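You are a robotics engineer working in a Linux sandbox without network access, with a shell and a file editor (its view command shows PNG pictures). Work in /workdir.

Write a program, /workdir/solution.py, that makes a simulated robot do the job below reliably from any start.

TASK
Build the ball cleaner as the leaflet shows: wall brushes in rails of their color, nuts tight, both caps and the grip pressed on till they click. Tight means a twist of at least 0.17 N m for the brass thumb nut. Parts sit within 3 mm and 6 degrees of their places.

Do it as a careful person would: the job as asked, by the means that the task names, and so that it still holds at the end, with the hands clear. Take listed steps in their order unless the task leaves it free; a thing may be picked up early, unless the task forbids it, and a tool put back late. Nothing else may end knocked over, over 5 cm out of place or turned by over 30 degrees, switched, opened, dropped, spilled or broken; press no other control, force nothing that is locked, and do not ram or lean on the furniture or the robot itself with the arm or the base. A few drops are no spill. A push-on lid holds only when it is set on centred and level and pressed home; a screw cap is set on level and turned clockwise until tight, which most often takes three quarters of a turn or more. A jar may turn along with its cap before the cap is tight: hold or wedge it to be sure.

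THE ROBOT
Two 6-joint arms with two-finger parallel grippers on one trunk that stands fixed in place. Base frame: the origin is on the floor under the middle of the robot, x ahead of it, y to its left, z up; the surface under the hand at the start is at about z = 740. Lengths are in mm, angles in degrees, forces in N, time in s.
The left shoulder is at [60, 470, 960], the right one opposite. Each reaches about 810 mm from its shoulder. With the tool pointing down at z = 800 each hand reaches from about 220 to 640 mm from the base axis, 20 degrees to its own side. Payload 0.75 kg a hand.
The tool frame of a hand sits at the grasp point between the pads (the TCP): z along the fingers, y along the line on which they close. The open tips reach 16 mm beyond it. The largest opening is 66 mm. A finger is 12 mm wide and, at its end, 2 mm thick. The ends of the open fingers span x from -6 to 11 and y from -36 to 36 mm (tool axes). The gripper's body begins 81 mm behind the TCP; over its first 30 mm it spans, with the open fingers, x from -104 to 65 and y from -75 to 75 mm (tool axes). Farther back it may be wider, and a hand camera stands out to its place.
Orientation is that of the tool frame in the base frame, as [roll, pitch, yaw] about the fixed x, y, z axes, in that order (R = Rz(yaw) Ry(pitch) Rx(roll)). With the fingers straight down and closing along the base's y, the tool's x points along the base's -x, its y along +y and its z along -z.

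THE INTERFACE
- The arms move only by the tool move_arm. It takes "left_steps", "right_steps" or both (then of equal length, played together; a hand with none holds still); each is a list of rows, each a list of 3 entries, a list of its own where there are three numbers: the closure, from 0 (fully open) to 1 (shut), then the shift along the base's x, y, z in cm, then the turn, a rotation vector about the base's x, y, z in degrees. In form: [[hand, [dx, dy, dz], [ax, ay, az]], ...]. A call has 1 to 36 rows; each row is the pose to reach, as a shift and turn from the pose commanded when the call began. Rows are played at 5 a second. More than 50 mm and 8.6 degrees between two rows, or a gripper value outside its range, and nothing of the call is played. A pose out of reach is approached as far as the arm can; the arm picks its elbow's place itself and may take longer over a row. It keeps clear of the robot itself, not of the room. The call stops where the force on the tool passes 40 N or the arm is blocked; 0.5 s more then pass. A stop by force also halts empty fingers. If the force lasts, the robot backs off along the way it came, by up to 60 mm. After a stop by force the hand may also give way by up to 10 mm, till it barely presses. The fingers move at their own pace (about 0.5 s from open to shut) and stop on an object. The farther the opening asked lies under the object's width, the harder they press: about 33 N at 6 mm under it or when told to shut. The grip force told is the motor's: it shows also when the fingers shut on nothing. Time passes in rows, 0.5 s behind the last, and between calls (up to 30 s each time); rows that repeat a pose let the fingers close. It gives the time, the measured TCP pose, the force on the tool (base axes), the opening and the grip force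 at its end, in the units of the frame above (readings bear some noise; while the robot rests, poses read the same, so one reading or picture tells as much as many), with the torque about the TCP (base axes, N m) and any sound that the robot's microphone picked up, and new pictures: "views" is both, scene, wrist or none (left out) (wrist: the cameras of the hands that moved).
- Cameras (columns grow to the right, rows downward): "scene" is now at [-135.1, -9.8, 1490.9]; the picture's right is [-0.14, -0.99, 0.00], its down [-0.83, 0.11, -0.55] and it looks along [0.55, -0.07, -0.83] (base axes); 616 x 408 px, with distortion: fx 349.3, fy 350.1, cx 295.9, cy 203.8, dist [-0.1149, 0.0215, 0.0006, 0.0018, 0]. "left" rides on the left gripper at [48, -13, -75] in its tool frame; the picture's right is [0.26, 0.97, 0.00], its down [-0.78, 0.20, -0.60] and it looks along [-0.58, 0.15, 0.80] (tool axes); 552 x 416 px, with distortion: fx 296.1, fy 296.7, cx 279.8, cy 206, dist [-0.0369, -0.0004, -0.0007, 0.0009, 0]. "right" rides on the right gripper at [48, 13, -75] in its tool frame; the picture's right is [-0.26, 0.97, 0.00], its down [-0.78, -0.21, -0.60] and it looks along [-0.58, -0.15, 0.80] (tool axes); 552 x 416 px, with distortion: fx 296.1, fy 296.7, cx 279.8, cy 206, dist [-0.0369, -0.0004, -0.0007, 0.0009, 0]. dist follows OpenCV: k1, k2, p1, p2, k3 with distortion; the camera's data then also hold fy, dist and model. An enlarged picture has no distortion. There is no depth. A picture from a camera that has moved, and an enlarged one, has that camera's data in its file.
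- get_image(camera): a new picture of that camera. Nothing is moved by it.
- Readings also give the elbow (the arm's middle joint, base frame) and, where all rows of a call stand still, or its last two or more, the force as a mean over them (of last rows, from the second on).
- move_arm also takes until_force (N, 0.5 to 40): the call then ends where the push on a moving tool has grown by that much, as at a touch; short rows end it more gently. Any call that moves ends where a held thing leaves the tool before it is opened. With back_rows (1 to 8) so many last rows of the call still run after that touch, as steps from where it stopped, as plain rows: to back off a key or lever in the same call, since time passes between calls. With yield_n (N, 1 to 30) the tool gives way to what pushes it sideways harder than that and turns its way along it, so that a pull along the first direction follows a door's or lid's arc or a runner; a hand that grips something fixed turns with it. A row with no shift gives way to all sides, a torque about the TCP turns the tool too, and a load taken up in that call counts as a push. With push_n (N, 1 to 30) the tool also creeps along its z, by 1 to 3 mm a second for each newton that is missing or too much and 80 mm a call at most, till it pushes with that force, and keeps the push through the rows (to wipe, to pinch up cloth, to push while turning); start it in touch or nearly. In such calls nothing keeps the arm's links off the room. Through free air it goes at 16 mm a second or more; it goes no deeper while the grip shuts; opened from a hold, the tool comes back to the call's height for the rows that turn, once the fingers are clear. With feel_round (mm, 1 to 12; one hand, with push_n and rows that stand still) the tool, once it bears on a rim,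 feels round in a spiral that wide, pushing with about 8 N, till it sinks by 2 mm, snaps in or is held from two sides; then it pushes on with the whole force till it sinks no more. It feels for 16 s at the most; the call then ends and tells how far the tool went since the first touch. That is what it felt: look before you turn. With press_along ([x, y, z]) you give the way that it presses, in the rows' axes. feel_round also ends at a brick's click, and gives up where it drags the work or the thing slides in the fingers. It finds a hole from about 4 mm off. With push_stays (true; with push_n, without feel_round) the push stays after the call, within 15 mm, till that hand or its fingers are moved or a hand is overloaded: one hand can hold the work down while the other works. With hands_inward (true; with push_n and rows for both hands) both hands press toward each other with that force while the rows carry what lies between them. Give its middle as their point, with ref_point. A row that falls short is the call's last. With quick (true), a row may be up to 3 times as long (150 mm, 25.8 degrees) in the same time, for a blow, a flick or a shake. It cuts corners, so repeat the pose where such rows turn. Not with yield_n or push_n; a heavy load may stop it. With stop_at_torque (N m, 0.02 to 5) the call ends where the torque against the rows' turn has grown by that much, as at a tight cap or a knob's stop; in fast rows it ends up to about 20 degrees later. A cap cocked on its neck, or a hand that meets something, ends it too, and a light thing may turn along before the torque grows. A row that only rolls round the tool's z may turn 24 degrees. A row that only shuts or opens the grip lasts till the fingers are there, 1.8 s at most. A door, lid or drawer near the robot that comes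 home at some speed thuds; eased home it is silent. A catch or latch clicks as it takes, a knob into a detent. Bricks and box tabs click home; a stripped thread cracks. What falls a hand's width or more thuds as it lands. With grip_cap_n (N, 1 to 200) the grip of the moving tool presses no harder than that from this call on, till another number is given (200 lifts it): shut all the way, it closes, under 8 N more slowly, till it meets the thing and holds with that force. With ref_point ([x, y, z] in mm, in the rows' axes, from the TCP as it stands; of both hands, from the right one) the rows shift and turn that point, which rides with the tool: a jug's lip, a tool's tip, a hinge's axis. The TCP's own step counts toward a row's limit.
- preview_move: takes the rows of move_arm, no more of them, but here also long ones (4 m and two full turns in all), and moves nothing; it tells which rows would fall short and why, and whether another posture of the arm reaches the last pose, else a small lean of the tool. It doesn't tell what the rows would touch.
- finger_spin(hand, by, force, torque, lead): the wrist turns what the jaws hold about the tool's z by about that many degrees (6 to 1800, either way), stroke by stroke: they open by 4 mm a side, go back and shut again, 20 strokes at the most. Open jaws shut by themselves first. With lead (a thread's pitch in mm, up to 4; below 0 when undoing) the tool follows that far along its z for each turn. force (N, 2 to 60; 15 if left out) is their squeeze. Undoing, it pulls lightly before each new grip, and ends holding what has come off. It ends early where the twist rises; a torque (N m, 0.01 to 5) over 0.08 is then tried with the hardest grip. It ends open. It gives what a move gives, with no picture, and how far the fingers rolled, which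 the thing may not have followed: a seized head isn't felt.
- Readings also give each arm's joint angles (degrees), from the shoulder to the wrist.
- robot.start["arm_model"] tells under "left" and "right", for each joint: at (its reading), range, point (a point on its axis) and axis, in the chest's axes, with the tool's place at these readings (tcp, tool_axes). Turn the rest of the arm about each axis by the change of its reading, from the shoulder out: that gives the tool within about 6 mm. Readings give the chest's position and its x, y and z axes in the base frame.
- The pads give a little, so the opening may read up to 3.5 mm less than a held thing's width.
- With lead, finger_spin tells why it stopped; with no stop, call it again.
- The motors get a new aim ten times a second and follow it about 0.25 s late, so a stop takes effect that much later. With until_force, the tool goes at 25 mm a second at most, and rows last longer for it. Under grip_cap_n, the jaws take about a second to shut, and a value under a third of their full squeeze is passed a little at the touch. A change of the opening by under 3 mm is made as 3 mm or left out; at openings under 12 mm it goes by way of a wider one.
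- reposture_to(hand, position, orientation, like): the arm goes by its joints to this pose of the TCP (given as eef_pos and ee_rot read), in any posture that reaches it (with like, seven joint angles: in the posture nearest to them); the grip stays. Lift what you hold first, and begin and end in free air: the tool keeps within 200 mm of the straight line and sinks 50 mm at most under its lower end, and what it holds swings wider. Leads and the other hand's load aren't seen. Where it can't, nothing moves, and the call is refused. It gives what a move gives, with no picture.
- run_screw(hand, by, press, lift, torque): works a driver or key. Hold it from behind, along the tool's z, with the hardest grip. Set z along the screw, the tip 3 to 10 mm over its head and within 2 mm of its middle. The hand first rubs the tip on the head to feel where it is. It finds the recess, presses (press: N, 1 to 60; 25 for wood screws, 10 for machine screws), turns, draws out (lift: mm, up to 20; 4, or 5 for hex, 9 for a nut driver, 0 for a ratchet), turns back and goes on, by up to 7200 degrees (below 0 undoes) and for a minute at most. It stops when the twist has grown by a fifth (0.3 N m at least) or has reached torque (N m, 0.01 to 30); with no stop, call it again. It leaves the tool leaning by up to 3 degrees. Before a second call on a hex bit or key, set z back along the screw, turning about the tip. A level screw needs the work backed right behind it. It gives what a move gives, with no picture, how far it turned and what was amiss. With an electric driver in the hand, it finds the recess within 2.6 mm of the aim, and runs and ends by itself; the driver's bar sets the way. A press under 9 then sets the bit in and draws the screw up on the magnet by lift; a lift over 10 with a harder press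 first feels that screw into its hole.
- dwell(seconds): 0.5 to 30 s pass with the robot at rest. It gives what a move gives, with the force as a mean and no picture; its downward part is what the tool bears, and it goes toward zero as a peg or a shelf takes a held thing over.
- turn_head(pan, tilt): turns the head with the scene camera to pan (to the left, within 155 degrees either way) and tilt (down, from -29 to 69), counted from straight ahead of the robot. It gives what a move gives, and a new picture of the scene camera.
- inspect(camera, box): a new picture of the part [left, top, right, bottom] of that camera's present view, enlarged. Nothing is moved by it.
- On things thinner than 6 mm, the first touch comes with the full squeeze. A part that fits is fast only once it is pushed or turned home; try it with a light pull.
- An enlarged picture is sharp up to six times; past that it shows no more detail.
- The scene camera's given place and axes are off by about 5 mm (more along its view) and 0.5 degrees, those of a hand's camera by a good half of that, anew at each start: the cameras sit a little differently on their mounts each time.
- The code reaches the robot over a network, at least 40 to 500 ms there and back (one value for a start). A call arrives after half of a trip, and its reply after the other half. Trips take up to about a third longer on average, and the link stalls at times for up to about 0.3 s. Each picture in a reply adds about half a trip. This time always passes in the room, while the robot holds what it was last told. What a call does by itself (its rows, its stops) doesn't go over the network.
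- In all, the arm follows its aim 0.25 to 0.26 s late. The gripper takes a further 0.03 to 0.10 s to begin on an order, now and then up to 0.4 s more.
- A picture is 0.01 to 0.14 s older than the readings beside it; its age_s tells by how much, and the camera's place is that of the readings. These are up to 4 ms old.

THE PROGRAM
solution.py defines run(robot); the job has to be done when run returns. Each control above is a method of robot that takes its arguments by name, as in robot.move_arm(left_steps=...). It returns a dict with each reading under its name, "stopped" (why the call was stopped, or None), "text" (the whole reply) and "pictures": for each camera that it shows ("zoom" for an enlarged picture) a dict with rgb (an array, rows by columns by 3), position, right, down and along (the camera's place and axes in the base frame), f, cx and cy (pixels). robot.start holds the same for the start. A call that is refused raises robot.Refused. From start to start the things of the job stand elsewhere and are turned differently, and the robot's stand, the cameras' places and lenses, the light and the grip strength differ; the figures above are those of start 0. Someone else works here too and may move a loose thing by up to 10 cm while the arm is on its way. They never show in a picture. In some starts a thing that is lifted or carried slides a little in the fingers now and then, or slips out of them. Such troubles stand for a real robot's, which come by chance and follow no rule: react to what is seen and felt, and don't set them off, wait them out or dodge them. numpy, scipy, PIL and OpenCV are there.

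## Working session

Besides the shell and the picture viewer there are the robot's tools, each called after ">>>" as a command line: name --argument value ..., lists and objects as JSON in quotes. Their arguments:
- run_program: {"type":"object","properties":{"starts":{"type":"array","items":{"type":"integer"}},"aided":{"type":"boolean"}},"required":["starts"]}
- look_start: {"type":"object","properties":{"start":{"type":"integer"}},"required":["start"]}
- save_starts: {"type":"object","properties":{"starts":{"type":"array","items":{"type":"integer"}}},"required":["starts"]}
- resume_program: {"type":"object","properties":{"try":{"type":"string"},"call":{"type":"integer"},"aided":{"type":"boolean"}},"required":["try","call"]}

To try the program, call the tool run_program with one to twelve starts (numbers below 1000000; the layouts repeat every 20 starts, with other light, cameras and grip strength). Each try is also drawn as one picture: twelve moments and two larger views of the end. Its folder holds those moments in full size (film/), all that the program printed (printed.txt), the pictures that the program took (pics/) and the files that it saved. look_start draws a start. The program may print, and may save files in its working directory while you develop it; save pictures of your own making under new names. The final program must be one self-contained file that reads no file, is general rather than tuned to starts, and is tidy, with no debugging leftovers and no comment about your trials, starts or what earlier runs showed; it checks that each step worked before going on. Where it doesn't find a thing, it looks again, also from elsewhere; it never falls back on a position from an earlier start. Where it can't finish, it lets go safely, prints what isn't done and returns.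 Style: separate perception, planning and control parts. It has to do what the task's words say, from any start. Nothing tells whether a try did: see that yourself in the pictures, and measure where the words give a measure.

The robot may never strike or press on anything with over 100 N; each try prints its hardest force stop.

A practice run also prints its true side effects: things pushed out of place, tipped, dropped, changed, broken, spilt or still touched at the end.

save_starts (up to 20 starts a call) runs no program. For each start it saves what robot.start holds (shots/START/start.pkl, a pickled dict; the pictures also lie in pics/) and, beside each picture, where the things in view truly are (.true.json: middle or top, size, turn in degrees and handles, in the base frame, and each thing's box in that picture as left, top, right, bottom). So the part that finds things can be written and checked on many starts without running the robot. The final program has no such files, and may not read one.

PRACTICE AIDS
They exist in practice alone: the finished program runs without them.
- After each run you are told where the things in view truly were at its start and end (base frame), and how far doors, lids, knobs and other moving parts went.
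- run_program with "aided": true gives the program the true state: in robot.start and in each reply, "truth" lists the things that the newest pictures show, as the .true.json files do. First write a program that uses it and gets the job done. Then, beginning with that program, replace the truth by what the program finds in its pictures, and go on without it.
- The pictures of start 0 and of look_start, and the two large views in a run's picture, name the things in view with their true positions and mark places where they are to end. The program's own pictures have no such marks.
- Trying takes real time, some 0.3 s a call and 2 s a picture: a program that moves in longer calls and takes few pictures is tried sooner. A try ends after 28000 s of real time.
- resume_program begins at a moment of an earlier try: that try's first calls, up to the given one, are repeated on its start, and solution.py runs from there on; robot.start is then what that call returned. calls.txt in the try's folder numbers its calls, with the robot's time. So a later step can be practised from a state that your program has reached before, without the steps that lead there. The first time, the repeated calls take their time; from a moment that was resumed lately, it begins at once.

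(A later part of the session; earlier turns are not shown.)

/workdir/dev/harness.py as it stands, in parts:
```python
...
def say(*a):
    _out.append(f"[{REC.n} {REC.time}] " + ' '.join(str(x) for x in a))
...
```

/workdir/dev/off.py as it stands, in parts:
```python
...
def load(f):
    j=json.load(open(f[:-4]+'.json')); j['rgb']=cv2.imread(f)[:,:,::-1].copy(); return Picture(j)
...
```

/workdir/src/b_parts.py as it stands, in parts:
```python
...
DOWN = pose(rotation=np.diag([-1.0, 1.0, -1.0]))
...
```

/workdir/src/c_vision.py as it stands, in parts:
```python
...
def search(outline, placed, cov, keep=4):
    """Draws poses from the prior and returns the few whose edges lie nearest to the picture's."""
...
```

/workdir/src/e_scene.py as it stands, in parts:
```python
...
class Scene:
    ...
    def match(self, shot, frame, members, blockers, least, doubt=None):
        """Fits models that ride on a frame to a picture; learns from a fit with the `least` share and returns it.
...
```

View /workdir/runs/020_start9/film.png

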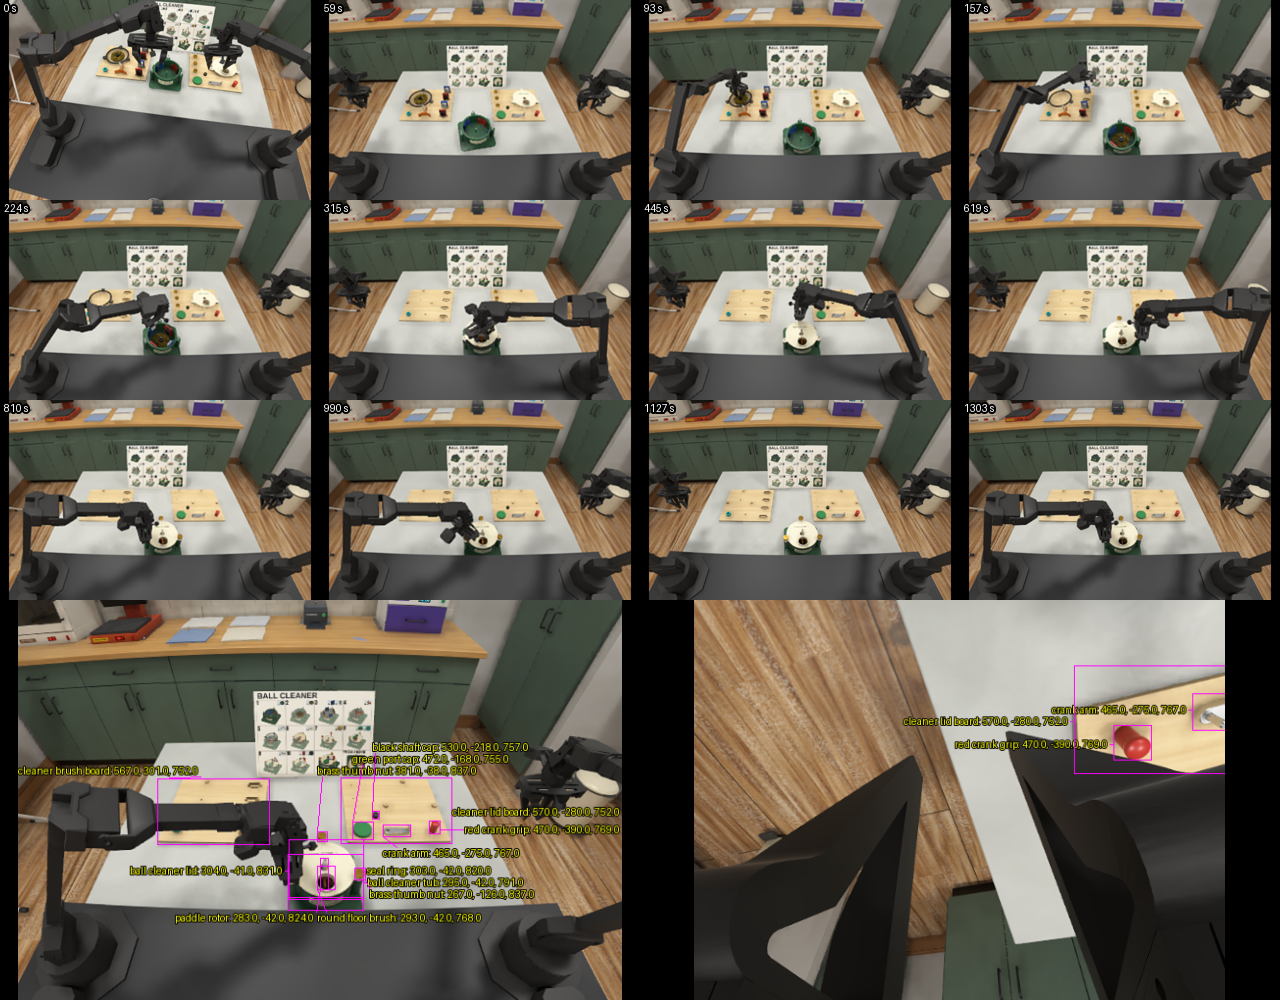

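```bash
cd /workdir; python3 - <<'E'
import pickle, numpy as np
s=pickle.load(open('shots/0/start.pkl','rb'))
for sd in ('left','right'):
    m=s['arm_model'][sd]; print(sd, m['axis'][6], m['tool_axes'][2])
E
sed -n '740,775p' runs/020_start9/say.txt | grep -E "ROLL" | cut -c1-170
for k in 8 9 10 11 12 13 14 15 16 17 18 19; do python3 - $k <<'E'
import sys,re
k=sys.argv[1]; out=[]; n=0
for l in open(f'/workdir/runs/020_start{k}/say.txt'):
    if '#### STEP nut' in l:
        n+=1; out.append(' || ')
        if n==3: break
    if n==0: continue
    if 'ROLL to 160' in l:
        T=re.search(r'T \[(.*?)\]',l).group(1).split()[2]; w=re.search(r'w (\S+) (\S+)',l); J=re.search(r'J7 (\S+)',l).group(1)
        out.append(f"[STOP J{float(J):.0f} w{w.group(1)}]" if 'STOP' in l else f"{T}" + ('' if float(w.group(1))>20 else '(w0)')); sq=w.group(2)
    elif 'ROLL to' in l and 'to -160' not in l:
        out.append('t'+re.search(r'T \[(.*?)\]',l).group(1).split()[2]); sq=re.search(r'w (\S+) (\S+)',l).group(2)
    elif 'left the tool' in l and '>>' in l: out.append('LEFT')
    elif 'WRENCHED' in l: out.append('=>'+l.split()[-1])
print(k,'sq',sq,' '.join(out))
E
done
```

```text
left [0.0173, -0.0142, 0.9997] [-0.0165, 0.0142, -0.9998]
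right [-0.0139, -0.0166, -0.9998] [-0.0131, -0.0166, -0.9998]
[475 747.1]   ROLL to -160  J7 -159.2 aim -160.0 pos [252.9  41.5 870.7] F [ 0.4 -1.6  1.4] T [0.05 0.   0.06] w 34.7 0.1
[479 755.8]   ROLL to 160 STOP J7 127.5 aim 127.2 pos [237.9  27.7 855.9] F [ 1.4 -3.8  0.3] T [0.06 0.   0.08] w 0.0 25.8
[489 769.9]   ROLL to 9.4  J7 8.6 aim 9.4 pos [254.1  39.  856.1] F [-1.6  2.9  3.7] T [ 0.   -0.14 -0.17] w 23.8 33.0
[490 771.1]   ROLL to 13.4  J7 12.8 aim 13.4 pos [254.5  38.5 856. ] F [-0.3  2.   4.3] T [-0.04 -0.12 -0.1 ] w 23.4 33.2
[491 772.4]   ROLL to 17.4  J7 16.9 aim 17.4 pos [254.5  38.6 855.9] F [1.  2.1 3.3] T [ 0.01 -0.11 -0.04] w 23.0 33.0
[492 773.7]   ROLL to 21.4  J7 20.8 aim 21.4 pos [254.3  38.7 855.9] F [1.1 0.1 7.3] T [ 0.29 -0.14 -0.09] w 22.2 33.2
[493 774.9]   ROLL to 25.4  J7 24.3 aim 25.4 pos [254.9  38.8 855.7] F [ 1.2 -1.4  8.5] T [ 0.35 -0.05 -0.34] w 22.2 33.0
8 sq 33.3  ||  0.03 0.12 0.04 0.09 0.07 [STOP J112 w22.1] t0.08 t0.04 t0.05 t0.09 t0.06 t0.06 =>0.11 0.02 LEFT [STOP J-44 w0.0] t0.43 =>0.45  ||  0.06 0.1 0.03 [STOP J-53 w22.1] t0.12 t0.07 t0.18 t0.14 t0.07 =>0.17 0.09 0.16 0.02 [STOP J17 w22.4] t0.02 t0.13 t0.28 t0.45 =>0.46  || 
9 sq 33.4  ||  0.1 0.11 0.09 0.09 0.15 0.08 0.43 LEFT [STOP J-50 w0.0] t0.37 t0.26 t0.16 =>0.37  ||  0.1 [STOP J-126 w22.2] t0.08 t0.12 t0.16 t0.07 t0.13 =>0.17 0.17 0.13 0.08 0.11 0.09 0.1(w0) t0.22 t0.01 t0.07 =>0.22 [STOP J-86 w0.0] t0.24 t0.16 t0.16 =>0.24 LEFT [STOP J-67 w0.0] t0.3 t0.19 t0.1 =>0.3  || 
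10 sq 24.4  ||  0.08 0.12 0.07 0.08 0.11 0.11 0.26 LEFT [STOP J-65 w0.0] t0.2 t0.15 t-0.01 =>0.2 LEFT [STOP J-76 w0.0] t0.19 t0.14 t0.07 =>0.19 LEFT [STOP J-45 w0.0] t0.18 t0.13 t0.12 =>0.18 LEFT [STOP J-40 w0.0] t0.21 t0.16 t0.06 =>0.21 LEFT [STOP J-44 w0.0] t0.25 t0.19 t0.15 =>0.25 LEFT [STOP J-38 w0.0] t0.27 t0.16 t0.15 =>0.27  ||  0.14 0.12 0.1 0.15 0.1 0.16 0.13 LEFT [STOP J-23 w0.0] t0.34 t0.25 t0.23 =>0.34  || 
11 sq 33.3  ||  0.11 [STOP J-107 w22.3] t0.06 t0.11 t0.07 t0.11 t0.07 t0.07 =>0.13 0.05 0.07 0.08 0.03 0.02 LEFT [STOP J160 w0.0] t0.16 t-0.01 t0.08 =>0.15 LEFT [STOP J-56 w0.0] t-0.03 t0.08 t0.14 t0.3 t0.43 =>0.43  ||  0.05 0.06 0.04 0.06 0.08 0.08 [STOP J-78 w22.3] t0.13 t0.12 t0.03 =>0.14 0.13(w0) t0.4 =>0.41  || 
12 sq 33.0  ||  0.13 0.09 0.13 0.09 0.13 0.09 0.49 LEFT [STOP J-35 w0.0] t0.37 t0.45 =>0.45  ||  0.14 [STOP J76 w23.5] t0.1 t0.16 t0.14 t0.16 =>0.16 0.09 0.09 0.12 0.15 0.17 LEFT [STOP J13 w0.0] t0.51 =>0.51  || 
13 sq 27.2  ||  0.12 0.08 0.15 0.07 0.12 0.1 0.26(w0) t0.28 t0.43 =>0.44  ||  0.07 [STOP J84 w22.3] t0.14 t0.12 t0.15 t0.09 t0.09 =>0.15 0.1 0.1 0.06 0.13 0.22 LEFT [STOP J-32 w0.0] t0.12 t0.49 =>0.5  || 
14 sq 20.4  ||  0.09 0.06 [STOP J85 w22.5] t0.07 t0.09 t0.07 t0.07 =>0.09 0.07 0.08 [STOP J135 w22.5] t0.07 t0.12 t0.1 t0.12 =>0.11 0.25 LEFT [STOP J-21 w0.0] t0.23 t0.23 t0.22 t0.16 =>0.23 LEFT [STOP J-32 w0.0] t0.26 t0.24 t0.22 =>0.26  ||  0.1 0.08 0.06 0.04 [STOP J91 w22.5] t0.12 t0.1 t0.12 =>0.12 0.09 0.29 [STOP J-85 w8.7] t0.42 =>0.42  || 
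15 sq 33.4  ||  [STOP J38 w22.1] t0.13 t0.1 t0.12 =>0.13 0.09 0.1 [STOP J-113 w22.1] t0.11 t0.1 t0.08 t0.06 =>0.12 0.08 0.12 0.09 0.2 LEFT [STOP J-45 w0.0] t0.49 =>0.49  ||  0.07 0.12 [STOP J67 w22.2] t0.14 t0.1 t0.09 =>0.12 0.07 [STOP J-95 w22.2] t0.08 t0.12 t0.11 t0.11 =>0.12 0.11 -0.01 0.4 LEFT [STOP J-44 w0.0] t0.08 t0.06 t0.09 t0.32 t0.55 =>0.55  || 
16 sq 33.4  ||  0.14 0.08 [STOP J-72 w22.1] t0.09 t0.11 t0.1 t0.11 =>0.12 0.07 0.12 [STOP J60 w22.1] t0.12 t0.11 t0.09 =>0.12 0.08 0.48 [STOP J-158 w23.5] t0.36 t0.43 =>0.43  ||  0.09 0.06 0.11 0.17 [STOP J107 w22.1] t0.14 t0.13 t0.15 t0.16 t0.12 t0.13 =>0.16 [STOP J-76 w23.8] t0.09 t0.1 t0.11 t0.08 t0.14 t0.09 t0.11 =>0.14 0.14 LEFT [STOP J132 w0.0] t0.26 t0.56 =>0.56  || 
17 sq 23.6  ||  0.1 0.11 0.1 0.08 0.07 0.09 0.36 LEFT [STOP J-62 w0.0] t0.43 =>0.44  ||  0.1 0.14 0.09 0.08 0.04 0.06 0.2 LEFT [STOP J-33 w0.0] t0.44 =>0.44  || 
18 sq 33.3  ||  0.09 0.13 0.08 0.15 0.07 0.14 0.27 LEFT [STOP J-37 w0.0] t-0.05 t0.11 t0.27 t0.45 =>0.44  ||  0.13 0.15 0.14 0.12 [STOP J115 w22.1] t0.13 t0.11 t0.14 =>0.16 [STOP J92 w23.7] t0.1 t0.09 t0.12 t0.12 t0.14 t0.1 t0.03 =>0.14 0.17 LEFT [STOP J34 w0.0] t0.41 =>0.42  || 
19 sq 32.9  ||  0.11 0.05 0.08 0.04 0.04 0.07 0.34 LEFT [STOP J-34 w0.0] t0.46 =>0.46  ||  0.04 0.12 0.14 0.08 0.1 0.09 0.5 LEFT [STOP J-65 w0.0] t0.61 =>0.61  || 
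```

```bash
cd /workdir; cat > dev/n1.py <<'E'
import sys,re,pickle,numpy as np
run=sys.argv[1]
for k in sys.argv[2:]:
    L=pickle.load(open(f'/workdir/runs/{run}_start{k}/log.pkl','rb'))['log']
    studs=[(88,0),(-30,-82.7),(-30,82.7)]; hist=[[],[],[]]; tub=None; sq=0
    for l in L:
        r=l['reply']
        if r.get('right_gripper_force',0)>sq: sq=r['right_gripper_force']
        T=r.get('truth')
        if not T: continue
        t=[x for x in T if x['name']=='ball cleaner tub']
        if t: tub=t[0]
        if not tub: continue
        a=np.radians(tub['yaw']+90); R=np.array([[np.cos(a),-np.sin(a)],[np.sin(a),np.cos(a)]])
        for x in T:
            if x['name']=='brass thumb nut' and x['centre'][2]<845.5:
                p=R.T@(np.array(x['centre'][:2])-tub['centre'][:2])+(2,0)
                for i,s in enumerate(studs):
                    if np.hypot(*(p-s))<5:
                        e=(x['yaw']-tub['yaw'],x['centre'][2])
                        if not hist[i] or abs((hist[i][-1][0]-e[0]+180)%360-180)>1.5: hist[i].append(e)
    out=[]
    for h in hist:
        if not h: continue
        out.append(' '.join(f"{(h[0][0]-y+180)%360-180:.0f}" for y,z in h if z<837.6)+f' (z{h[-1][1]:.0f})')
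    print(k,'sq',sq,' | '.join(out))
E
python3 dev/n1.py 020 8 9 10 11 12 13 14 15 16 17 18 19; awk '/#### STEP nut/{n++} n==1' runs/020_start10/say.txt | grep -E "ROLL|grip|APPROACH|WRENCH|fit right nut|move r" | sed -n '48,92p' | cut -c1-160
```

```text
8 sq 33.8 18 33 (z837) | 33 (z837) |  (z844)
9 sq 33.7 35 50 (z837) | 49 55 (z837) |  (z844)
10 sq 24.5 28 30 32 (z837) | 28 30 (z837) |  (z844)
11 sq 33.8 40 (z837) | 38 (z837) |  (z843)
12 sq 33.7 35 (z837) | 33 (z837) |  (z843)
13 sq 27.6 27 (z837) | 8 29 (z837) |  (z844)
14 sq 21.9 18 37 (z837) | 13 35 (z837) |  (z843)
15 sq 33.7 23 39 (z837) | 36 47 (z837) |  (z844)
16 sq 33.6 34 (z837) | 34 (z837) |  (z844)
17 sq 24.8 29 (z837) | 32 (z837) |  (z843)
18 sq 33.9 32 35 (z837) | 0 33 (z837) |  (z844)
19 sq 33.6 31 34 (z837) | 38 (z837) |  (z844)
[283 450.4]   ROLL to 160  J7 159.6 aim 160.0 pos [371.6 -20.4 852.5] F [-0.2  0.3  0.1] T [ 0.07 -0.12  0.11] w 22.4 24.2
[284 454.4]   ROLL to -160  J7 -159.1 aim -160.0 pos [371.9 -20.8 852.1] F [ 2.4  5.  -1.7] T [ 0.    0.09 -0.07] w 35.4 0.0
[285 454.4]   fit right nut share 0.77 n 65 twist [ 0.   0.1 -0.   0.1  0.1 -0. ] 0.0s 
[286 455.9] move r by [-0.4  1.   0.5] off [ 1.5 -0.8  0.6] Fz 0.4 w 35.4
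[287 456.9] move r by [-1.5  0.8 -0.6] off [ 1.5 -0.1  1. ] Fz 1.0 w 35.4
[288 462.2]   ROLL to 160  J7 159.4 aim 160.0 pos [372.2 -19.4 852.3] F [3.1 2.9 7.8] T [-0.08 -0.04  0.11] w 22.4 24.0
[289 466.5]   ROLL to -160  J7 -159.1 aim -160.0 pos [370.1 -21.  848.2] F [-4.3 -7.6 -0.3] T [ 0.02 -0.09 -0.06] w 35.4 0.1
[290 466.5]   fit right nut share 0.77 n 64 twist [-0.1 -0.2  0.3  0.2  0.1  0. ] 0.0s 
[291 468.0] move r by [1.5 0.8 3.2] off [0.5 1.5 0.3] Fz -3.9 w 35.4
[292 469.1] move r by [-0.5 -1.5 -0.3] off [-0.4  0.5  0.9] Fz -2.0 w 35.4
[293 474.4]   ROLL to 160  J7 159.0 aim 160.0 pos [372.6 -17.2 851.3] F [ 8.6 10.8  0.2] T [0.07 0.15 0.26] w 21.6 23.9
[294 478.6]   ROLL to -160  J7 -159.2 aim -160.0 pos [371.2 -20.1 851.7] F [ 1.7  2.7 -1.9] T [-0.02 -0.02 -0.05] w 35.4 0.0
[295 478.6]   fit right nut share 0.74 n 63 twist [ 0.   0.2  0.2 -0.1 -0.1 -0. ] 0.0s 
[296 480.1] move r by [ 0.4 -4.4 -0.9] off [-0.6  0.8 -0.9] Fz -1.7 w 35.4
[297 481.2] move r by [ 0.6 -0.8  0.9] off [0.2 0.8 0.4] Fz 0.6 w 35.4
[298 484.9]   ROLL to 160 STOP J7 -64.8 aim -64.9 pos [386.3 -36.6 849.1] F [2.2 3.4 0.5] T [-0.06  0.1  -0.03] w 0.0 17.3
[299 486.4] grip right 33 -> 32.9 0.2 [-1.9 -1.4 -0.4]
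[300 488.1] move r by [ 0.   0.  31.4] off [-0.8 -0.9 -2.1] Fz -2.8 w 32.9
[301 488.1]   fit right nut share 0.71 n 64 twist [-0.5  0.6  1.4  0.2 -0.  -0.1] 0.0s 
[301 488.1] ===== APPROACH nut right [ 2.  3. 12.] yaw -120 lean 0 tilt 1 w 25 at [372. -24. 828.]
[302 492.0] move r by [-13.7  14.   15.6] off [-0.7  0.2  0.9] Fz 1.8 w 42.9
[303 492.0]   fit right nut share 0.81 n 62 twist [ 0.2  0.2  0.3 -0.   0.2 -0. ] 0.0s 
[304 493.8] move r by [  0.5   0.2 -25.9] off [-0.1 -0.5  0.5] Fz 1.6 w 42.9
[305 493.8]   fit right nut share 0.79 n 64 twist [ 0.1  0.1  0.1  0.4 -0.3 -0. ] 0.0s 
[306 495.6] move r by [  0.3   0.2 -18.4] off [-0.2  0.6 -0.6] Fz 1.8 w 42.9
[307 497.1] grip right 0 -> 24.0 23.8 [-4.8 -7.1  0.1]
[308 498.3]   ROLL to 16.2  J7 15.6 aim 16.2 pos [371.2 -24.3 849.1] F [-4.4 -7.4  1.3] T [ 0.06 -0.08  0.2 ] w 24.0 24.0
[309 499.6]   ROLL to 20.2  J7 19.9 aim 20.2 pos [371.5 -24.  849. ] F [ 0.  -1.2  3.8] T [-0.02  0.1   0.15] w 23.8 24.1
[310 500.8]   ROLL to 24.2  J7 23.7 aim 24.2 pos [371.1 -24.3 849. ] F [-6.1 -8.2  0.8] T [ 0.08 -0.1  -0.01] w 23.2 23.7
[311 502.5]   WRENCHED 0.2
[312 505.6]   ROLL to -160  J7 -159.5 aim -160.0 pos [372.  -24.1 849.6] F [ 2.2  3.4 -1. ] T [ 0.    0.07 -0.07] w 35.1 0.1
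[313 505.6]   fit right nut share 0.74 n 64 twist [ 0.   0.1  0.2  0.2  0.2 -0. ] 0.0s 
[314 507.1] move r by [-0.8 -0.7  1.2] off [-0.3  1.9 -0.8] Fz -1.8 w 35.1
[315 508.1] move r by [ 0.3 -1.9  0.8] off [-0.2  0.5 -0.8] Fz -2.2 w 35.1
[316 511.7]   ROLL to 160 STOP J7 -76.3 aim -76.5 pos [386.2 -35.6 850. ] F [3.2 2.8 0.8] T [-0.1   0.06 -0.06] w 0.0 17.8
[317 513.2] grip right 33 -> 32.9 0.0 [-1.6 -2.8 -0.2]
[318 514.9] move r by [-0.  0. 31.] off [-0.7 -1.1 -2.8] Fz -3.0 w 32.9
[319 514.9]   fit right nut share 0.71 n 65 twist [-0.1  0.1  0.6  0.4  0.2  0. ] 0.0s 
[319 514.9] ===== APPROACH nut right [ 2.  3. 12.] yaw -120 lean 0 tilt 2 w 25 at [371. -24. 828.]
[320 519.2] move r by [-14.5  13.7  16.2] off [ 3.4 -2.8  2.2] Fz 1.4 w 42.9
[321 519.2]   fit right nut share 0.83 n 63 twist [ 0.2  0.3  0.7 -0.2  0.2  0. ] 0.0s 
[322 521.0] move r by [ -3.2   2.7 -27.2] off [ 0.7 -0.5 -0.3] Fz 1.8 w 42.9
[323 521.0]   fit right nut share 0.83 n 64 twist [ 0.1  0.2  0.2  0.1 -0.3 -0. ] 0.0s 
[324 522.6] move r by [ -0.4   0.6 -17.8] off [-0.8  1.1  1.1] Fz 2.7 w 42.9
[325 523.7] move r by [ 0.8 -1.1 -1.1] off [-1.5  0.3 -2.2] Fz -0.3 w 42.9
```

```bash
cd /workdir; cat > dev/n2.py <<'E'
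import sys,re
run=sys.argv[1]
for k in sys.argv[2:]:
    out=[]; cur=None
    for l in open(f'/workdir/runs/{run}_start{k}/say.txt'):
        m=re.match(r'\[(\d+) ([\d.]+)\] (.*)',l)
        if not m: continue
        t=float(m.group(2)); s=m.group(3)
        if '#### STEP' in s:
            if cur: out.append(f"{cur[0]}:{t-cur[1]:.0f}s/{cur[2]}{cur[3]}")
            cur=[''.join(w[0] for w in s.split()[2:]),t,0,'']
        elif cur and 'LOWERED' in s: cur[2]+=1
        elif cur and 'REJECTED' in s: cur[3]+='r'
        elif cur and 'MISHAP' in s: cur[3]+='M'
        elif cur and 'SET DOWN' in s: cur[3]+='D'
        elif cur and 'STEERED' in s: cur[3]+='S'
        elif cur and 'WRENCHED' in s: cur[3]+='w'
        elif cur and 'heard: pop' in s: cur[3]+='P'
    if cur: out.append(f"{cur[0]}:{t-cur[1]:.0f}s/{cur[2]}{cur[3]}")
    print(k,' '.join(re.sub(r'r{4,}',lambda m:f'r{len(m.group(0))}',o) for o in out))
E
python3 dev/n2.py 020 8 9 10 11 12 13 14 15 16 17 18 19; grep -h "heard" runs/020_start*/say.txt | sed 's/.*heard/heard/' | sort | uniq -c
```

```text
8 fb:33s/1 rwb:37s/2 bwb:36s/1 rwb:29s/1 bwb:27s/1 r:27s/1 sr:36s/1 l:41s/4 n:176s/1ww n:175s/1ww n:603s/3wMM
9 fb:34s/1 rwb:33s/1 bwb:33s/1 rwb:27s/1 bwb:24s/1 r:26s/1 sr:34s/2 l:37s/4 n:160s/3w n:212s/1wwww n:601s/2wMM
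10 fb:32s/1 rwb:32s/1 bwb:37s/2 rwb:28s/1 bwb:28s/1 r:28s/1 sr:35s/2 l:29s/1 n:285s/1wwwwww n:147s/1w n:516s/1wMM
11 fb:35s/1 rwb:33s/1 bwb:59s/10 rwb:30s/1 bwb:26s/1 r:27s/1 sr:32s/1 l:44s/5 n:212s/3www n:178s/5ww n:558s/2wMM
12 fb:36s/1 rwb:37s/2 bwb:39s/2 rwb:34s/2 bwb:32s/2 r:74s/12 sr:34s/1 l:63s/10 n:160s/1w n:182s/2ww n:521s/2wMM
13 fb:35s/2 rwb:32s/1 bwb:32s/1 rwb:27s/1 bwb:31s/4 r:37s/5 sr:36s/2 l:42s/6 n:135s/2w n:164s/1ww n:650s/2wMMM
14 fb:30s/1 rwb:33s/1 bwb:32s/1 rwb:27s/1 bwb:26s/1 r:25s/1 sr:53s/1M l:30s/1 n:262s/13Mwwww n:156s/1ww n:525s/2wMwM
15 fb:35s/1 rwb:35s/1 bwb:37s/1 rwb:30s/1 bwb:27s/1 r:30s/1 sr:34s/1 l:44s/6 n:202s/2www n:202s/1www n:540s/1wMM
16 fb:43s/3 rwb:35s/1 bwb:35s/1 rwb:32s/1 bwb:30s/2 r:45s/5 sr:37s/1 l:35s/1 n:208s/1www n:200s/1www n:518s/3wMM
17 fb:35s/1 rwb:36s/1 bwb:36s/1 rwb:29s/1 bwb:27s/1 r:29s/1 sr:31s/1 l:45s/5 n:164s/4rrw n:153s/4w n:633s/1wMM
18 fb:39s/1 rwb:43s/1 bwb:45s/1 rwb:37s/1 bwb:38s/1 r:34s/1 sr:41s/1 l:67s/7 n:185s/1w n:223s/1www n:467s/1wM
19 fb:36s/1 rwb:37s/1 bwb:35s/1 rwb:34s/1 bwb:36s/4 r:51s/7 sr:37s/1 l:38s/2 n:248s/24rrMr6w n:166s/1w n:493s/1wMM
```

```bash
cd /workdir; for k in 14 19; do echo == $k; n=$(grep -n "MISHAP the nut does not go in" runs/020_start$k/say.txt | head -1 | cut -d: -f1); head -n $((n+45)) runs/020_start$k/say.txt | tail -n 150 | grep -E "APPROACH|in hand|LOWERED|before lower|fit .* (nut|tub)|MISHAP|RELEASED|TRUTH nut" | cut -c1-140 | head -48; done
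```

```text
== 14
[238 345.4]   fit right tub+ share 0.52 n 110 twist [ 0.2  1.   2.8 -0.9  0.1 -0.6] 0.1s 
[239 345.4]   fit scene tub+ share 0.59 n 220 twist [-0.8  0.9  1.4  0.   0.   0.2] 0.1s 
[241 347.6]   fit right tub+ share 0.53 n 100 twist [ 0.3 -0.6  0.4 -0.1 -0.3 -0.2] 0.1s 
[242 347.6]   fit scene tub+ share 0.58 n 174 twist [-0.9  0.   1.5  0.   0.   0.1] 0.1s 
[243 349.3]   before lower [ 0.6  0.1 21.7 -0.   0.1  0. ] aside [0. 0.]
[247 354.1]   LOWERED lid [ 0.5  0.3 -0.3] [ 0.1 -0.1  0.1] F [-1.2 -3.5  4.7]
[250 357.1]   fit right tub+ share 0.55 n 187 twist [ 0.1  0.7 -0.1  0.2 -0.1 -0.2] 0.1s 
[250 357.1]   RELEASED lid [ 0.   0.3 -0.2  0.4 -0.   0.4]
[250 357.1] ===== APPROACH nut right [ 0.  0. 11.] yaw -160 lean 34 tilt 34 w 25 at [ 680. -159.  749.]
[252 362.4]   fit right nut share 0.65 n 67 twist [ 0.2  0.   0.2  0.2 -0.1 -0.1] 0.0s 
[256 366.1]   fit right nut share 0.68 n 75 twist [ 0.2  0.1  0.1  0.2 -0.4 -0. ] 0.0s 
[262 372.4]   fit right nut share 0.83 n 51 twist [ 0.2 -0.1  1.  -0.4 -0.4  0. ] 0.1s 
[262 372.4]   in hand [ 0.8  0.2 -0.7 -0.4 -0.5 -0.1]
[264 376.7]   fit right tub+ share 0.50 n 78 twist [-1.9  0.8  2.8 -0.  -0.3  0.2] 0.1s 
[264 376.7]   fit right nut share 0.82 n 53 twist [-0.2  0.1 -0.3  0.3 -0.6 -0. ] 0.0s 
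[266 378.4]   fit right tub+ share 0.44 n 95 twist [-0.4 -0.5  0.1  0.1 -0.   0. ] 0.1s 
[266 378.4]   fit right nut share 0.83 n 53 twist [-0.4 -0.1 -0.2 -0.  -0.1 -0. ] 0.0s 
[267 379.7]   before lower [ 0.7 -0.9 17.7 -0.2 -0.2  0.1] aside [0. 0.]
[269 382.1]   LOWERED nut [ 0.5  1.7 11.8] [-0.5  0.5  0.1] F [-3.2 -3.7  8. ]
[270 383.1]   before lower [-0.5  1.2 13.4  0.2  0.3 -0.1] aside [-0.2 -0.8]
[271 384.5]   LOWERED nut [ 1.1  0.2 11.9] [-0.5  0.4  0.1] F [-1.   1.2  8. ]
[272 385.5]   before lower [ 0.7  2.2 13.2  0.2 -0.1  0. ] aside [-0.6 -0.9]
[273 386.7]   LOWERED nut [-0.5  0.1 12. ] [-0.5  0.   0.2] F [-1.1 -0.6  6.7]
[275 387.9]   fit right tub+ share 0.54 n 84 twist [ 0.2  0.  -0.2  0.   0.   0. ] 0.1s 
[275 387.9]   fit right nut share 0.82 n 53 twist [-0.1 -0.  -0.1 -0.  -0.1 -0. ] 0.0s 
[276 389.2]   before lower [-0.3 -0.2 15.1 -0.3  0.1  0.1] aside [ 0.  -0.9]
[277 390.4]   LOWERED nut [ 0.8  0.3 12.2] [-0.4  0.4  0.2] F [-0.6 -0.3  6.8]
[278 391.4]   before lower [-0.3  2.1 14.1  0.2  0.2 -0.1] aside [-1.  -0.6]
[279 392.6]   LOWERED nut [ 0.9  0.3 12.3] [-0.5  0.4  0. ] F [-1.5 -0.3  6.3]
[280 393.6]   before lower [-0.   2.4 14.5  0.1  0.1 -0.4] aside [-0.7 -1.6]
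[281 394.8]   LOWERED nut [ 0.4 -0.3 12.2] [-0.5  0.2 -0.2] F [0.5 0.8 5.5]
[283 396.0]   fit right tub+ share 0.50 n 88 twist [ 0.1 -0.1  0.1 -0.1 -0.   0. ] 0.1s 
[283 396.0]   fit right nut share 0.82 n 53 twist [-0.2 -0.  -0.1 -0.   0.1 -0. ] 0.0s 
[284 397.3]   before lower [ 0.2 -0.5 16.2 -0.4 -0.1  0. ] aside [-0.4 -0.5]
[285 398.5]   LOWERED nut [ 0.2  0.4 12.2] [-0.6  0.1  0.1] F [-0.2  1.5  5.6]
[286 399.5]   before lower [ 0.8  0.5 15.7 -0.4  0.   0.3] aside [-1.6 -1.1]
[287 400.7]   LOWERED nut [-1.2 -0.7 12.4] [-0.4  0.2 -0. ] F [0.6 0.5 4.9]
[288 401.7]   before lower [-0.3  2.9 13.   0.3  0.   0.1] aside [-0.  -1.4]
[289 402.9]   LOWERED nut [ 0.9 -0.9 12.4] [-0.4  0.3  0.1] F [-1.9 -1.5  7.4]
[291 404.1]   fit right tub+ share 0.51 n 87 twist [-0.3  0.3  0.4  0.1  0.   0.1] 0.1s 
[291 404.1]   fit right nut share 0.80 n 53 twist [-0.1 -0.  -0.  -0.  -0.  -0. ] 0.0s 
[292 405.4]   before lower [ 1.5 -1.  16.2 -0.1 -0.1  0.2] aside [-1. -0.]
[293 406.6]   LOWERED nut [-0.9  1.3 11.9] [-0.3 -0.1  0. ] F [-1.1 -1.9  4.8]
[294 407.6]   before lower [ 0.5  1.3 15.2 -0.1 -0.   0.1] aside [-1.1 -1.8]
[295 408.8]   LOWERED nut [-0.8 -1.  12.3] [-0.3  0.1  0.1] F [-0.8 -0.3  4.7]
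[296 409.8]   before lower [-0.2  1.9 13.5  0.  -0.1 -0.2] aside [ 0.3 -0.6]
[297 411.0]   LOWERED nut [ 2.4 -0.2  9.5] [-0.5  0.  -0.2] F [ 0.2 -1.1  2. ]
[297 411.0] MISHAP the nut does not go in
== 19
[238 380.8]   fit right tub+ share 0.69 n 77 twist [-0.8 -0.5  0.4 -0.1  0.2 -0.2] 0.1s 
[239 380.8]   fit scene tub+ share 0.67 n 216 twist [-1.2  0.1  2.   0.  -0.1  0.1] 0.1s 
[240 383.2]   before lower [ 0.8 -1.7 23.  -0.2  0.1 -0.2] aside [0. 0.]
[241 384.6]   LOWERED lid [ 1.5  0.  20.4] [ 0.3 -0.2 -0.4] F [ 0.3 -0.4  9.1]
[242 385.8]   before lower [ 0.1 -2.8 21.4 -0.3  0.2 -0.3] aside [-0.8 -0. ]
[246 391.5]   LOWERED lid [-1.1  0.3  0.6] [ 0.2 -0.2 -0.1] F [-1.8 -5.4  3.3]
[249 394.6]   fit right tub+ share 0.56 n 158 twist [-1.5 -2.7 -1.1 -0.3 -0.2 -0.2] 0.1s 
[249 394.6]   RELEASED lid [-0.2 -0.   0.1  0.3 -0.3 -0.1]
[249 394.6] ===== APPROACH nut right [ 0.  0. 11.] yaw -140 lean 34 tilt 34 w 25 at [ 670. -158.  749.]
[251 400.1]   fit right nut share 0.76 n 68 twist [ 0.2  0.1  0.   0.3 -0.3 -0.1] 0.0s 
[254 403.3]   fit right nut share 0.69 n 73 twist [ 0.2  0.1  0.1  0.  -0.3  0. ] 0.0s 
[260 410.6]   fit right nut share 0.87 n 59 twist [-1.5 -0.7  3.2  0.7  0.8 -0.1] 0.1s 
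[260 410.6]   in hand [-0.5  0.1  1.   0.7  0.8 -0.2]
[262 415.3]   fit right tub+ share 0.49 n 85 twist [-1.2  4.4  3.5  1.  -0.2  0.1] 0.1s 
[262 415.3]   fit right nut share 0.84 n 60 twist [ 0.1  0.2 -0.2  0.4 -0.5 -0. ] 0.0s 
[264 417.3]   fit right tub+ share 0.42 n 93 twist [ 1.1  0.  -1.2  0.1 -0.1  0.1] 0.1s 
[264 417.3]   fit right nut share 0.83 n 60 twist [-0.1 -0.1 -0.1 -0.  -0.  -0. ] 0.0s 
[265 419.0]   before lower [ 0.8 -0.7 16.7  0.2 -0.1  0.1] aside [0. 0.]
[266 420.4]   LOWERED nut [ 0.2  1.5 13.3] [-0.2  0.  -0. ] F [-1.2  0.4  4.8]
[267 421.6]   before lower [ 0.   1.5 15.   0.1  0.1 -0. ] aside [-0.1 -0.8]
[268 422.9]   LOWERED nut [-0.1  0.5 13.2] [-0.7  0.   0.1] F [-3.5 -3.5  6.8]
[269 424.1]   before lower [-1.2  1.6 14.7 -0.  -0.1  0.1] aside [-0.1 -0.9]
[270 425.4]   LOWERED nut [ 1.7 -0.7 10. ] [-0.2  0.3 -0.1] F [-2.9 -5.9  0.8]
[272 426.8]   fit right tub+ share 0.49 n 80 twist [ 0.7  0.5 -0.3  0.1 -0.2 -0. ] 0.1s 
[272 426.8]   fit right nut share 0.84 n 60 twist [-0.  -0.  -0.  -0.1 -0.  -0. ] 0.0s 
[273 428.5]   before lower [ 0.3  0.8 13.8  0.2  0.1 -0.1] aside [0. 0.]
[274 429.8]   LOWERED nut [ 0.7  1.8 13.5] [-0.4  0.2  0.2] F [-3.4 -4.4  8.3]
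[275 431.0]   before lower [ 0.2  1.  15.2  0.2  0.2 -0.2] aside [-0.9 -0.6]
[276 432.3]   LOWERED nut [ 0.4  1.7 13.7] [-0.4  0.1  0.3] F [-0.6  2.5  7.5]
[277 433.5]   before lower [-0.6  1.5 16.8  0.1 -0.1  0.3] aside [-0.6 -1.8]
[278 434.9]   LOWERED nut [ 0.2  0.3 13.6] [-0.6 -0.2  0.1] F [ 1.4 -0.2  6.4]
[280 436.0]   fit right tub+ share 0.43 n 88 twist [ 0.1  0.1 -0.1  0.1 -0.1  0.1] 0.1s 
[280 436.0]   fit right nut share 0.85 n 60 twist [ 0.   0.1  0.   0.1 -0.  -0. ] 0.0s 
[281 437.7]   before lower [ 0.  -1.2 17.7 -0.2 -0.2 -0. ] aside [-0.2 -0.7]
[282 439.1]   LOWERED nut [ 1.2  1.  13.8] [-0.5  0.  -0. ] F [0.2 1.4 5.8]
[283 440.2]   before lower [ 0.   2.3 16.  -0.1  0.1 -0.3] aside [-1.5 -1.5]
[284 441.6]   LOWERED nut [-1.   0.3 13.9] [-0.8 -0.1 -0. ] F [0.3 0.7 4.7]
[285 442.7]   before lower [ 0.8  2.3 15.8  0.1 -0.2  0.1] aside [-0.  -1.9]
[286 444.1]   LOWERED nut [-0.2  0.8 13.6] [-0.5 -0.1  0.4] F [-3.9 -3.2  7.3]
[288 445.2]   fit right tub+ share 0.42 n 88 twist [ 0.1  0.5 -0.2  0.2 -0.   0.1] 0.1s REJECTED
[288 445.2]   fit right nut share 0.83 n 60 twist [-0.1 -0.1 -0.1 -0.1  0.  -0. ] 0.0s 
[289 445.2]   fit scene tub+ share 0.66 n 268 twist [-0.4  0.9  2.1 -0.   0.  -0. ] 0.1s 
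[289 445.2]   fit scene nut share 0.00 n 0 twist [0. 0. 0. 0. 0. 0.] 0.0s REJECTED
[290 447.5]   before lower [ 0.1  0.1 16.8 -0.3  0.   0.1] aside [-0.9 -0.7]
[291 448.9]   LOWERED nut [ 0.4  0.3 13.8] [-0.5  0.1  0.1] F [ 0.  -0.1  5.4]
[292 450.0]   before lower [-0.5  1.1 16.9 -0.2  0.2  0. ] aside [-1.2 -2.4]
[293 451.4]   LOWERED nut [ 0.4 -0.5 13.7] [-0.5 -0.  -0.1] F [-0.2  1.4  4.3]
[294 452.5]   before lower [ 0.1  2.  14.8  0.2 -0.  -0. ] aside [ 0.2 -1.2]
```

```bash
cd /workdir; cat > dev/n3.py <<'E'
import sys,re,numpy as np
run=sys.argv[1]; least=int(sys.argv[2]); only=sys.argv[3]
for k in sys.argv[4:]:
    seq=[]
    for l in open(f'/workdir/runs/{run}_start{k}/say.txt'):
        m=re.search(r'LOWERED (.*?) \[(.*?)\] \[(.*?)\] F \[(.*?)\]',l)
        if m:
            o=[float(v) for v in m.group(2).split()]; r=[float(v) for v in m.group(3).split()]; F=[float(v) for v in m.group(4).split()]
            seq.append(f"({o[0]:.1f},{o[1]:.1f},{o[2]:.0f}|{F[2]:.0f})"); name=m.group(1)
        if 'RELEASED' in l:
            if len(seq)>=least and re.search(only,name): print(k,name,' '.join(seq))
            seq=[]
E
python3 dev/n3.py 020 3 . 8 9 10 11 12 13 14 15 16 17 18 19
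```

```text
8 lid (1.4,0.3,20|9) (0.0,0.7,20|7) (-0.6,0.2,18|5) (-0.8,0.2,0|8)
8 nut (1.9,0.9,13|7) (0.4,0.3,13|11) (-1.1,0.6,5|-2)
9 lid (1.7,0.6,20|10) (-0.3,-0.1,20|8) (-0.1,0.2,20|10) (0.0,0.8,1|5)
9 nut (1.9,-0.9,14|7) (-1.2,1.1,14|6) (0.2,0.7,6|3)
11 blue wall brush (0.5,-0.1,47|7) (-0.6,-1.2,44|6) (-0.5,-1.0,34|2) (-0.2,-1.5,34|2) (-0.4,-1.3,32|3) (-0.3,-1.0,30|3) (-0.1,-0.9,30|3) (-0.1,-1.3,30|3) (0.1,-0.8,28|3) (-1.0,-0.4,24|3)
11 lid (-0.3,0.4,20|11) (1.8,0.3,21|13) (1.1,-0.1,21|9) (1.0,1.8,22|7) (-0.8,0.9,2|5)
11 nut (0.2,-0.0,14|6) (-0.4,0.8,12|2) (-0.2,1.1,6|2)
11 nut (1.0,1.7,13|11) (-0.3,1.1,13|10) (-0.6,0.6,13|10) (0.6,1.8,13|14) (1.0,-0.1,5|-1)
12 rotor (3.7,-1.3,17|10) (1.2,-1.9,17|10) (0.4,-0.1,17|10) (-1.8,-2.9,17|10) (-2.1,-1.1,17|10) (-1.3,-0.2,17|6) (0.8,1.1,17|9) (-0.0,0.4,17|2) (0.6,-1.4,14|2) (0.1,0.4,10|2) (-0.6,1.1,7|-0) (0.6,-1.2,-0|5)
12 lid (-0.9,0.2,20|4) (0.2,0.8,20|12) (0.0,0.1,20|11) (1.3,-0.2,20|8) (1.4,0.4,20|8) (1.7,0.6,21|11) (1.2,2.1,21|7) (-0.7,1.7,21|4) (0.5,0.5,21|4) (-1.1,0.3,1|7)
13 blue wall brush (1.7,-0.4,46|6) (1.0,-0.8,46|7) (0.8,-0.3,45|8) (-0.1,-0.8,27|3)
13 rotor (4.3,-0.3,17|10) (-1.9,-2.9,17|11) (-1.9,-2.4,17|9) (0.2,0.5,5|2) (0.5,-0.6,-1|3)
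13 lid (1.0,1.0,20|7) (-0.1,0.5,21|10) (-0.5,0.1,20|5) (2.8,-0.1,21|11) (-1.5,0.3,20|9) (0.3,-0.2,2|2)
14 nut (0.5,1.7,12|8) (1.1,0.2,12|8) (-0.5,0.1,12|7) (0.8,0.3,12|7) (0.9,0.3,12|6) (0.4,-0.3,12|6) (0.2,0.4,12|6) (-1.2,-0.7,12|5) (0.9,-0.9,12|7) (-0.9,1.3,12|5) (-0.8,-1.0,12|5) (2.4,-0.2,10|2) (2.1,-0.4,5|4)
15 lid (1.0,0.9,20|7) (-1.1,-1.0,18|5) (-1.1,-1.1,12|2) (0.9,1.9,21|12) (0.1,0.2,20|8) (0.2,-0.4,1|4)
16 floor brush (3.7,-0.1,41|10) (-2.6,-0.6,41|10) (-0.0,0.6,-2|4)
16 rotor (2.9,-1.0,17|10) (-1.1,-0.8,17|9) (-0.8,-1.7,17|10) (0.2,0.3,6|2) (0.5,-0.4,-1|4)
16 nut (0.9,-0.0,14|9) (1.5,2.0,13|9) (-0.4,-0.1,6|2)
17 lid (-0.5,0.2,18|7) (0.0,1.3,19|12) (0.5,0.9,19|12) (0.6,1.6,19|8) (-0.3,0.0,-0|4)
17 nut (-0.8,0.0,14|4) (0.6,1.0,14|6) (0.4,0.5,14|6) (1.2,-0.1,6|3)
17 nut (2.9,3.6,12|13) (-0.2,-1.2,12|10) (-0.5,0.7,12|8) (1.1,0.1,5|6)
18 lid (0.8,-0.1,20|8) (0.6,0.4,20|8) (-1.0,2.2,20|10) (1.8,0.8,21|8) (-1.0,2.3,21|11) (-0.3,-0.4,18|6) (-0.3,-0.2,1|4)
19 blue wall brush (2.0,-0.0,46|3) (1.0,-0.1,34|3) (0.9,-0.1,31|2) (-0.2,0.8,25|3)
19 rotor (3.9,-1.3,17|9) (1.6,0.2,17|12) (-5.1,-1.3,17|10) (-0.0,-0.3,13|2) (-0.5,0.4,9|2) (-0.3,0.2,8|2) (-0.3,-0.0,-1|2)
19 nut (0.2,1.5,13|5) (-0.1,0.5,13|7) (1.7,-0.7,10|1) (0.7,1.8,14|8) (0.4,1.7,14|8) (0.2,0.3,14|6) (1.2,1.0,14|6) (-1.0,0.3,14|5) (-0.2,0.8,14|7) (0.4,0.3,14|5) (0.4,-0.5,14|4) (0.3,0.2,14|6) (1.3,-0.3,12|3) (0.8,-0.4,13|5) (0.4,0.4,13|5) (1.3,1.5,13|5) (-0.2,1.8,13|5) (-0.1,-1.1,13|6) (0.2,0.9,13|6) (-0.5,0.4,13|5) (-0.9,0.8,13|6) (0.0,1.9,14|7) (-2.9,-1.5,14|6) (1.9,0.0,6|4)
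```

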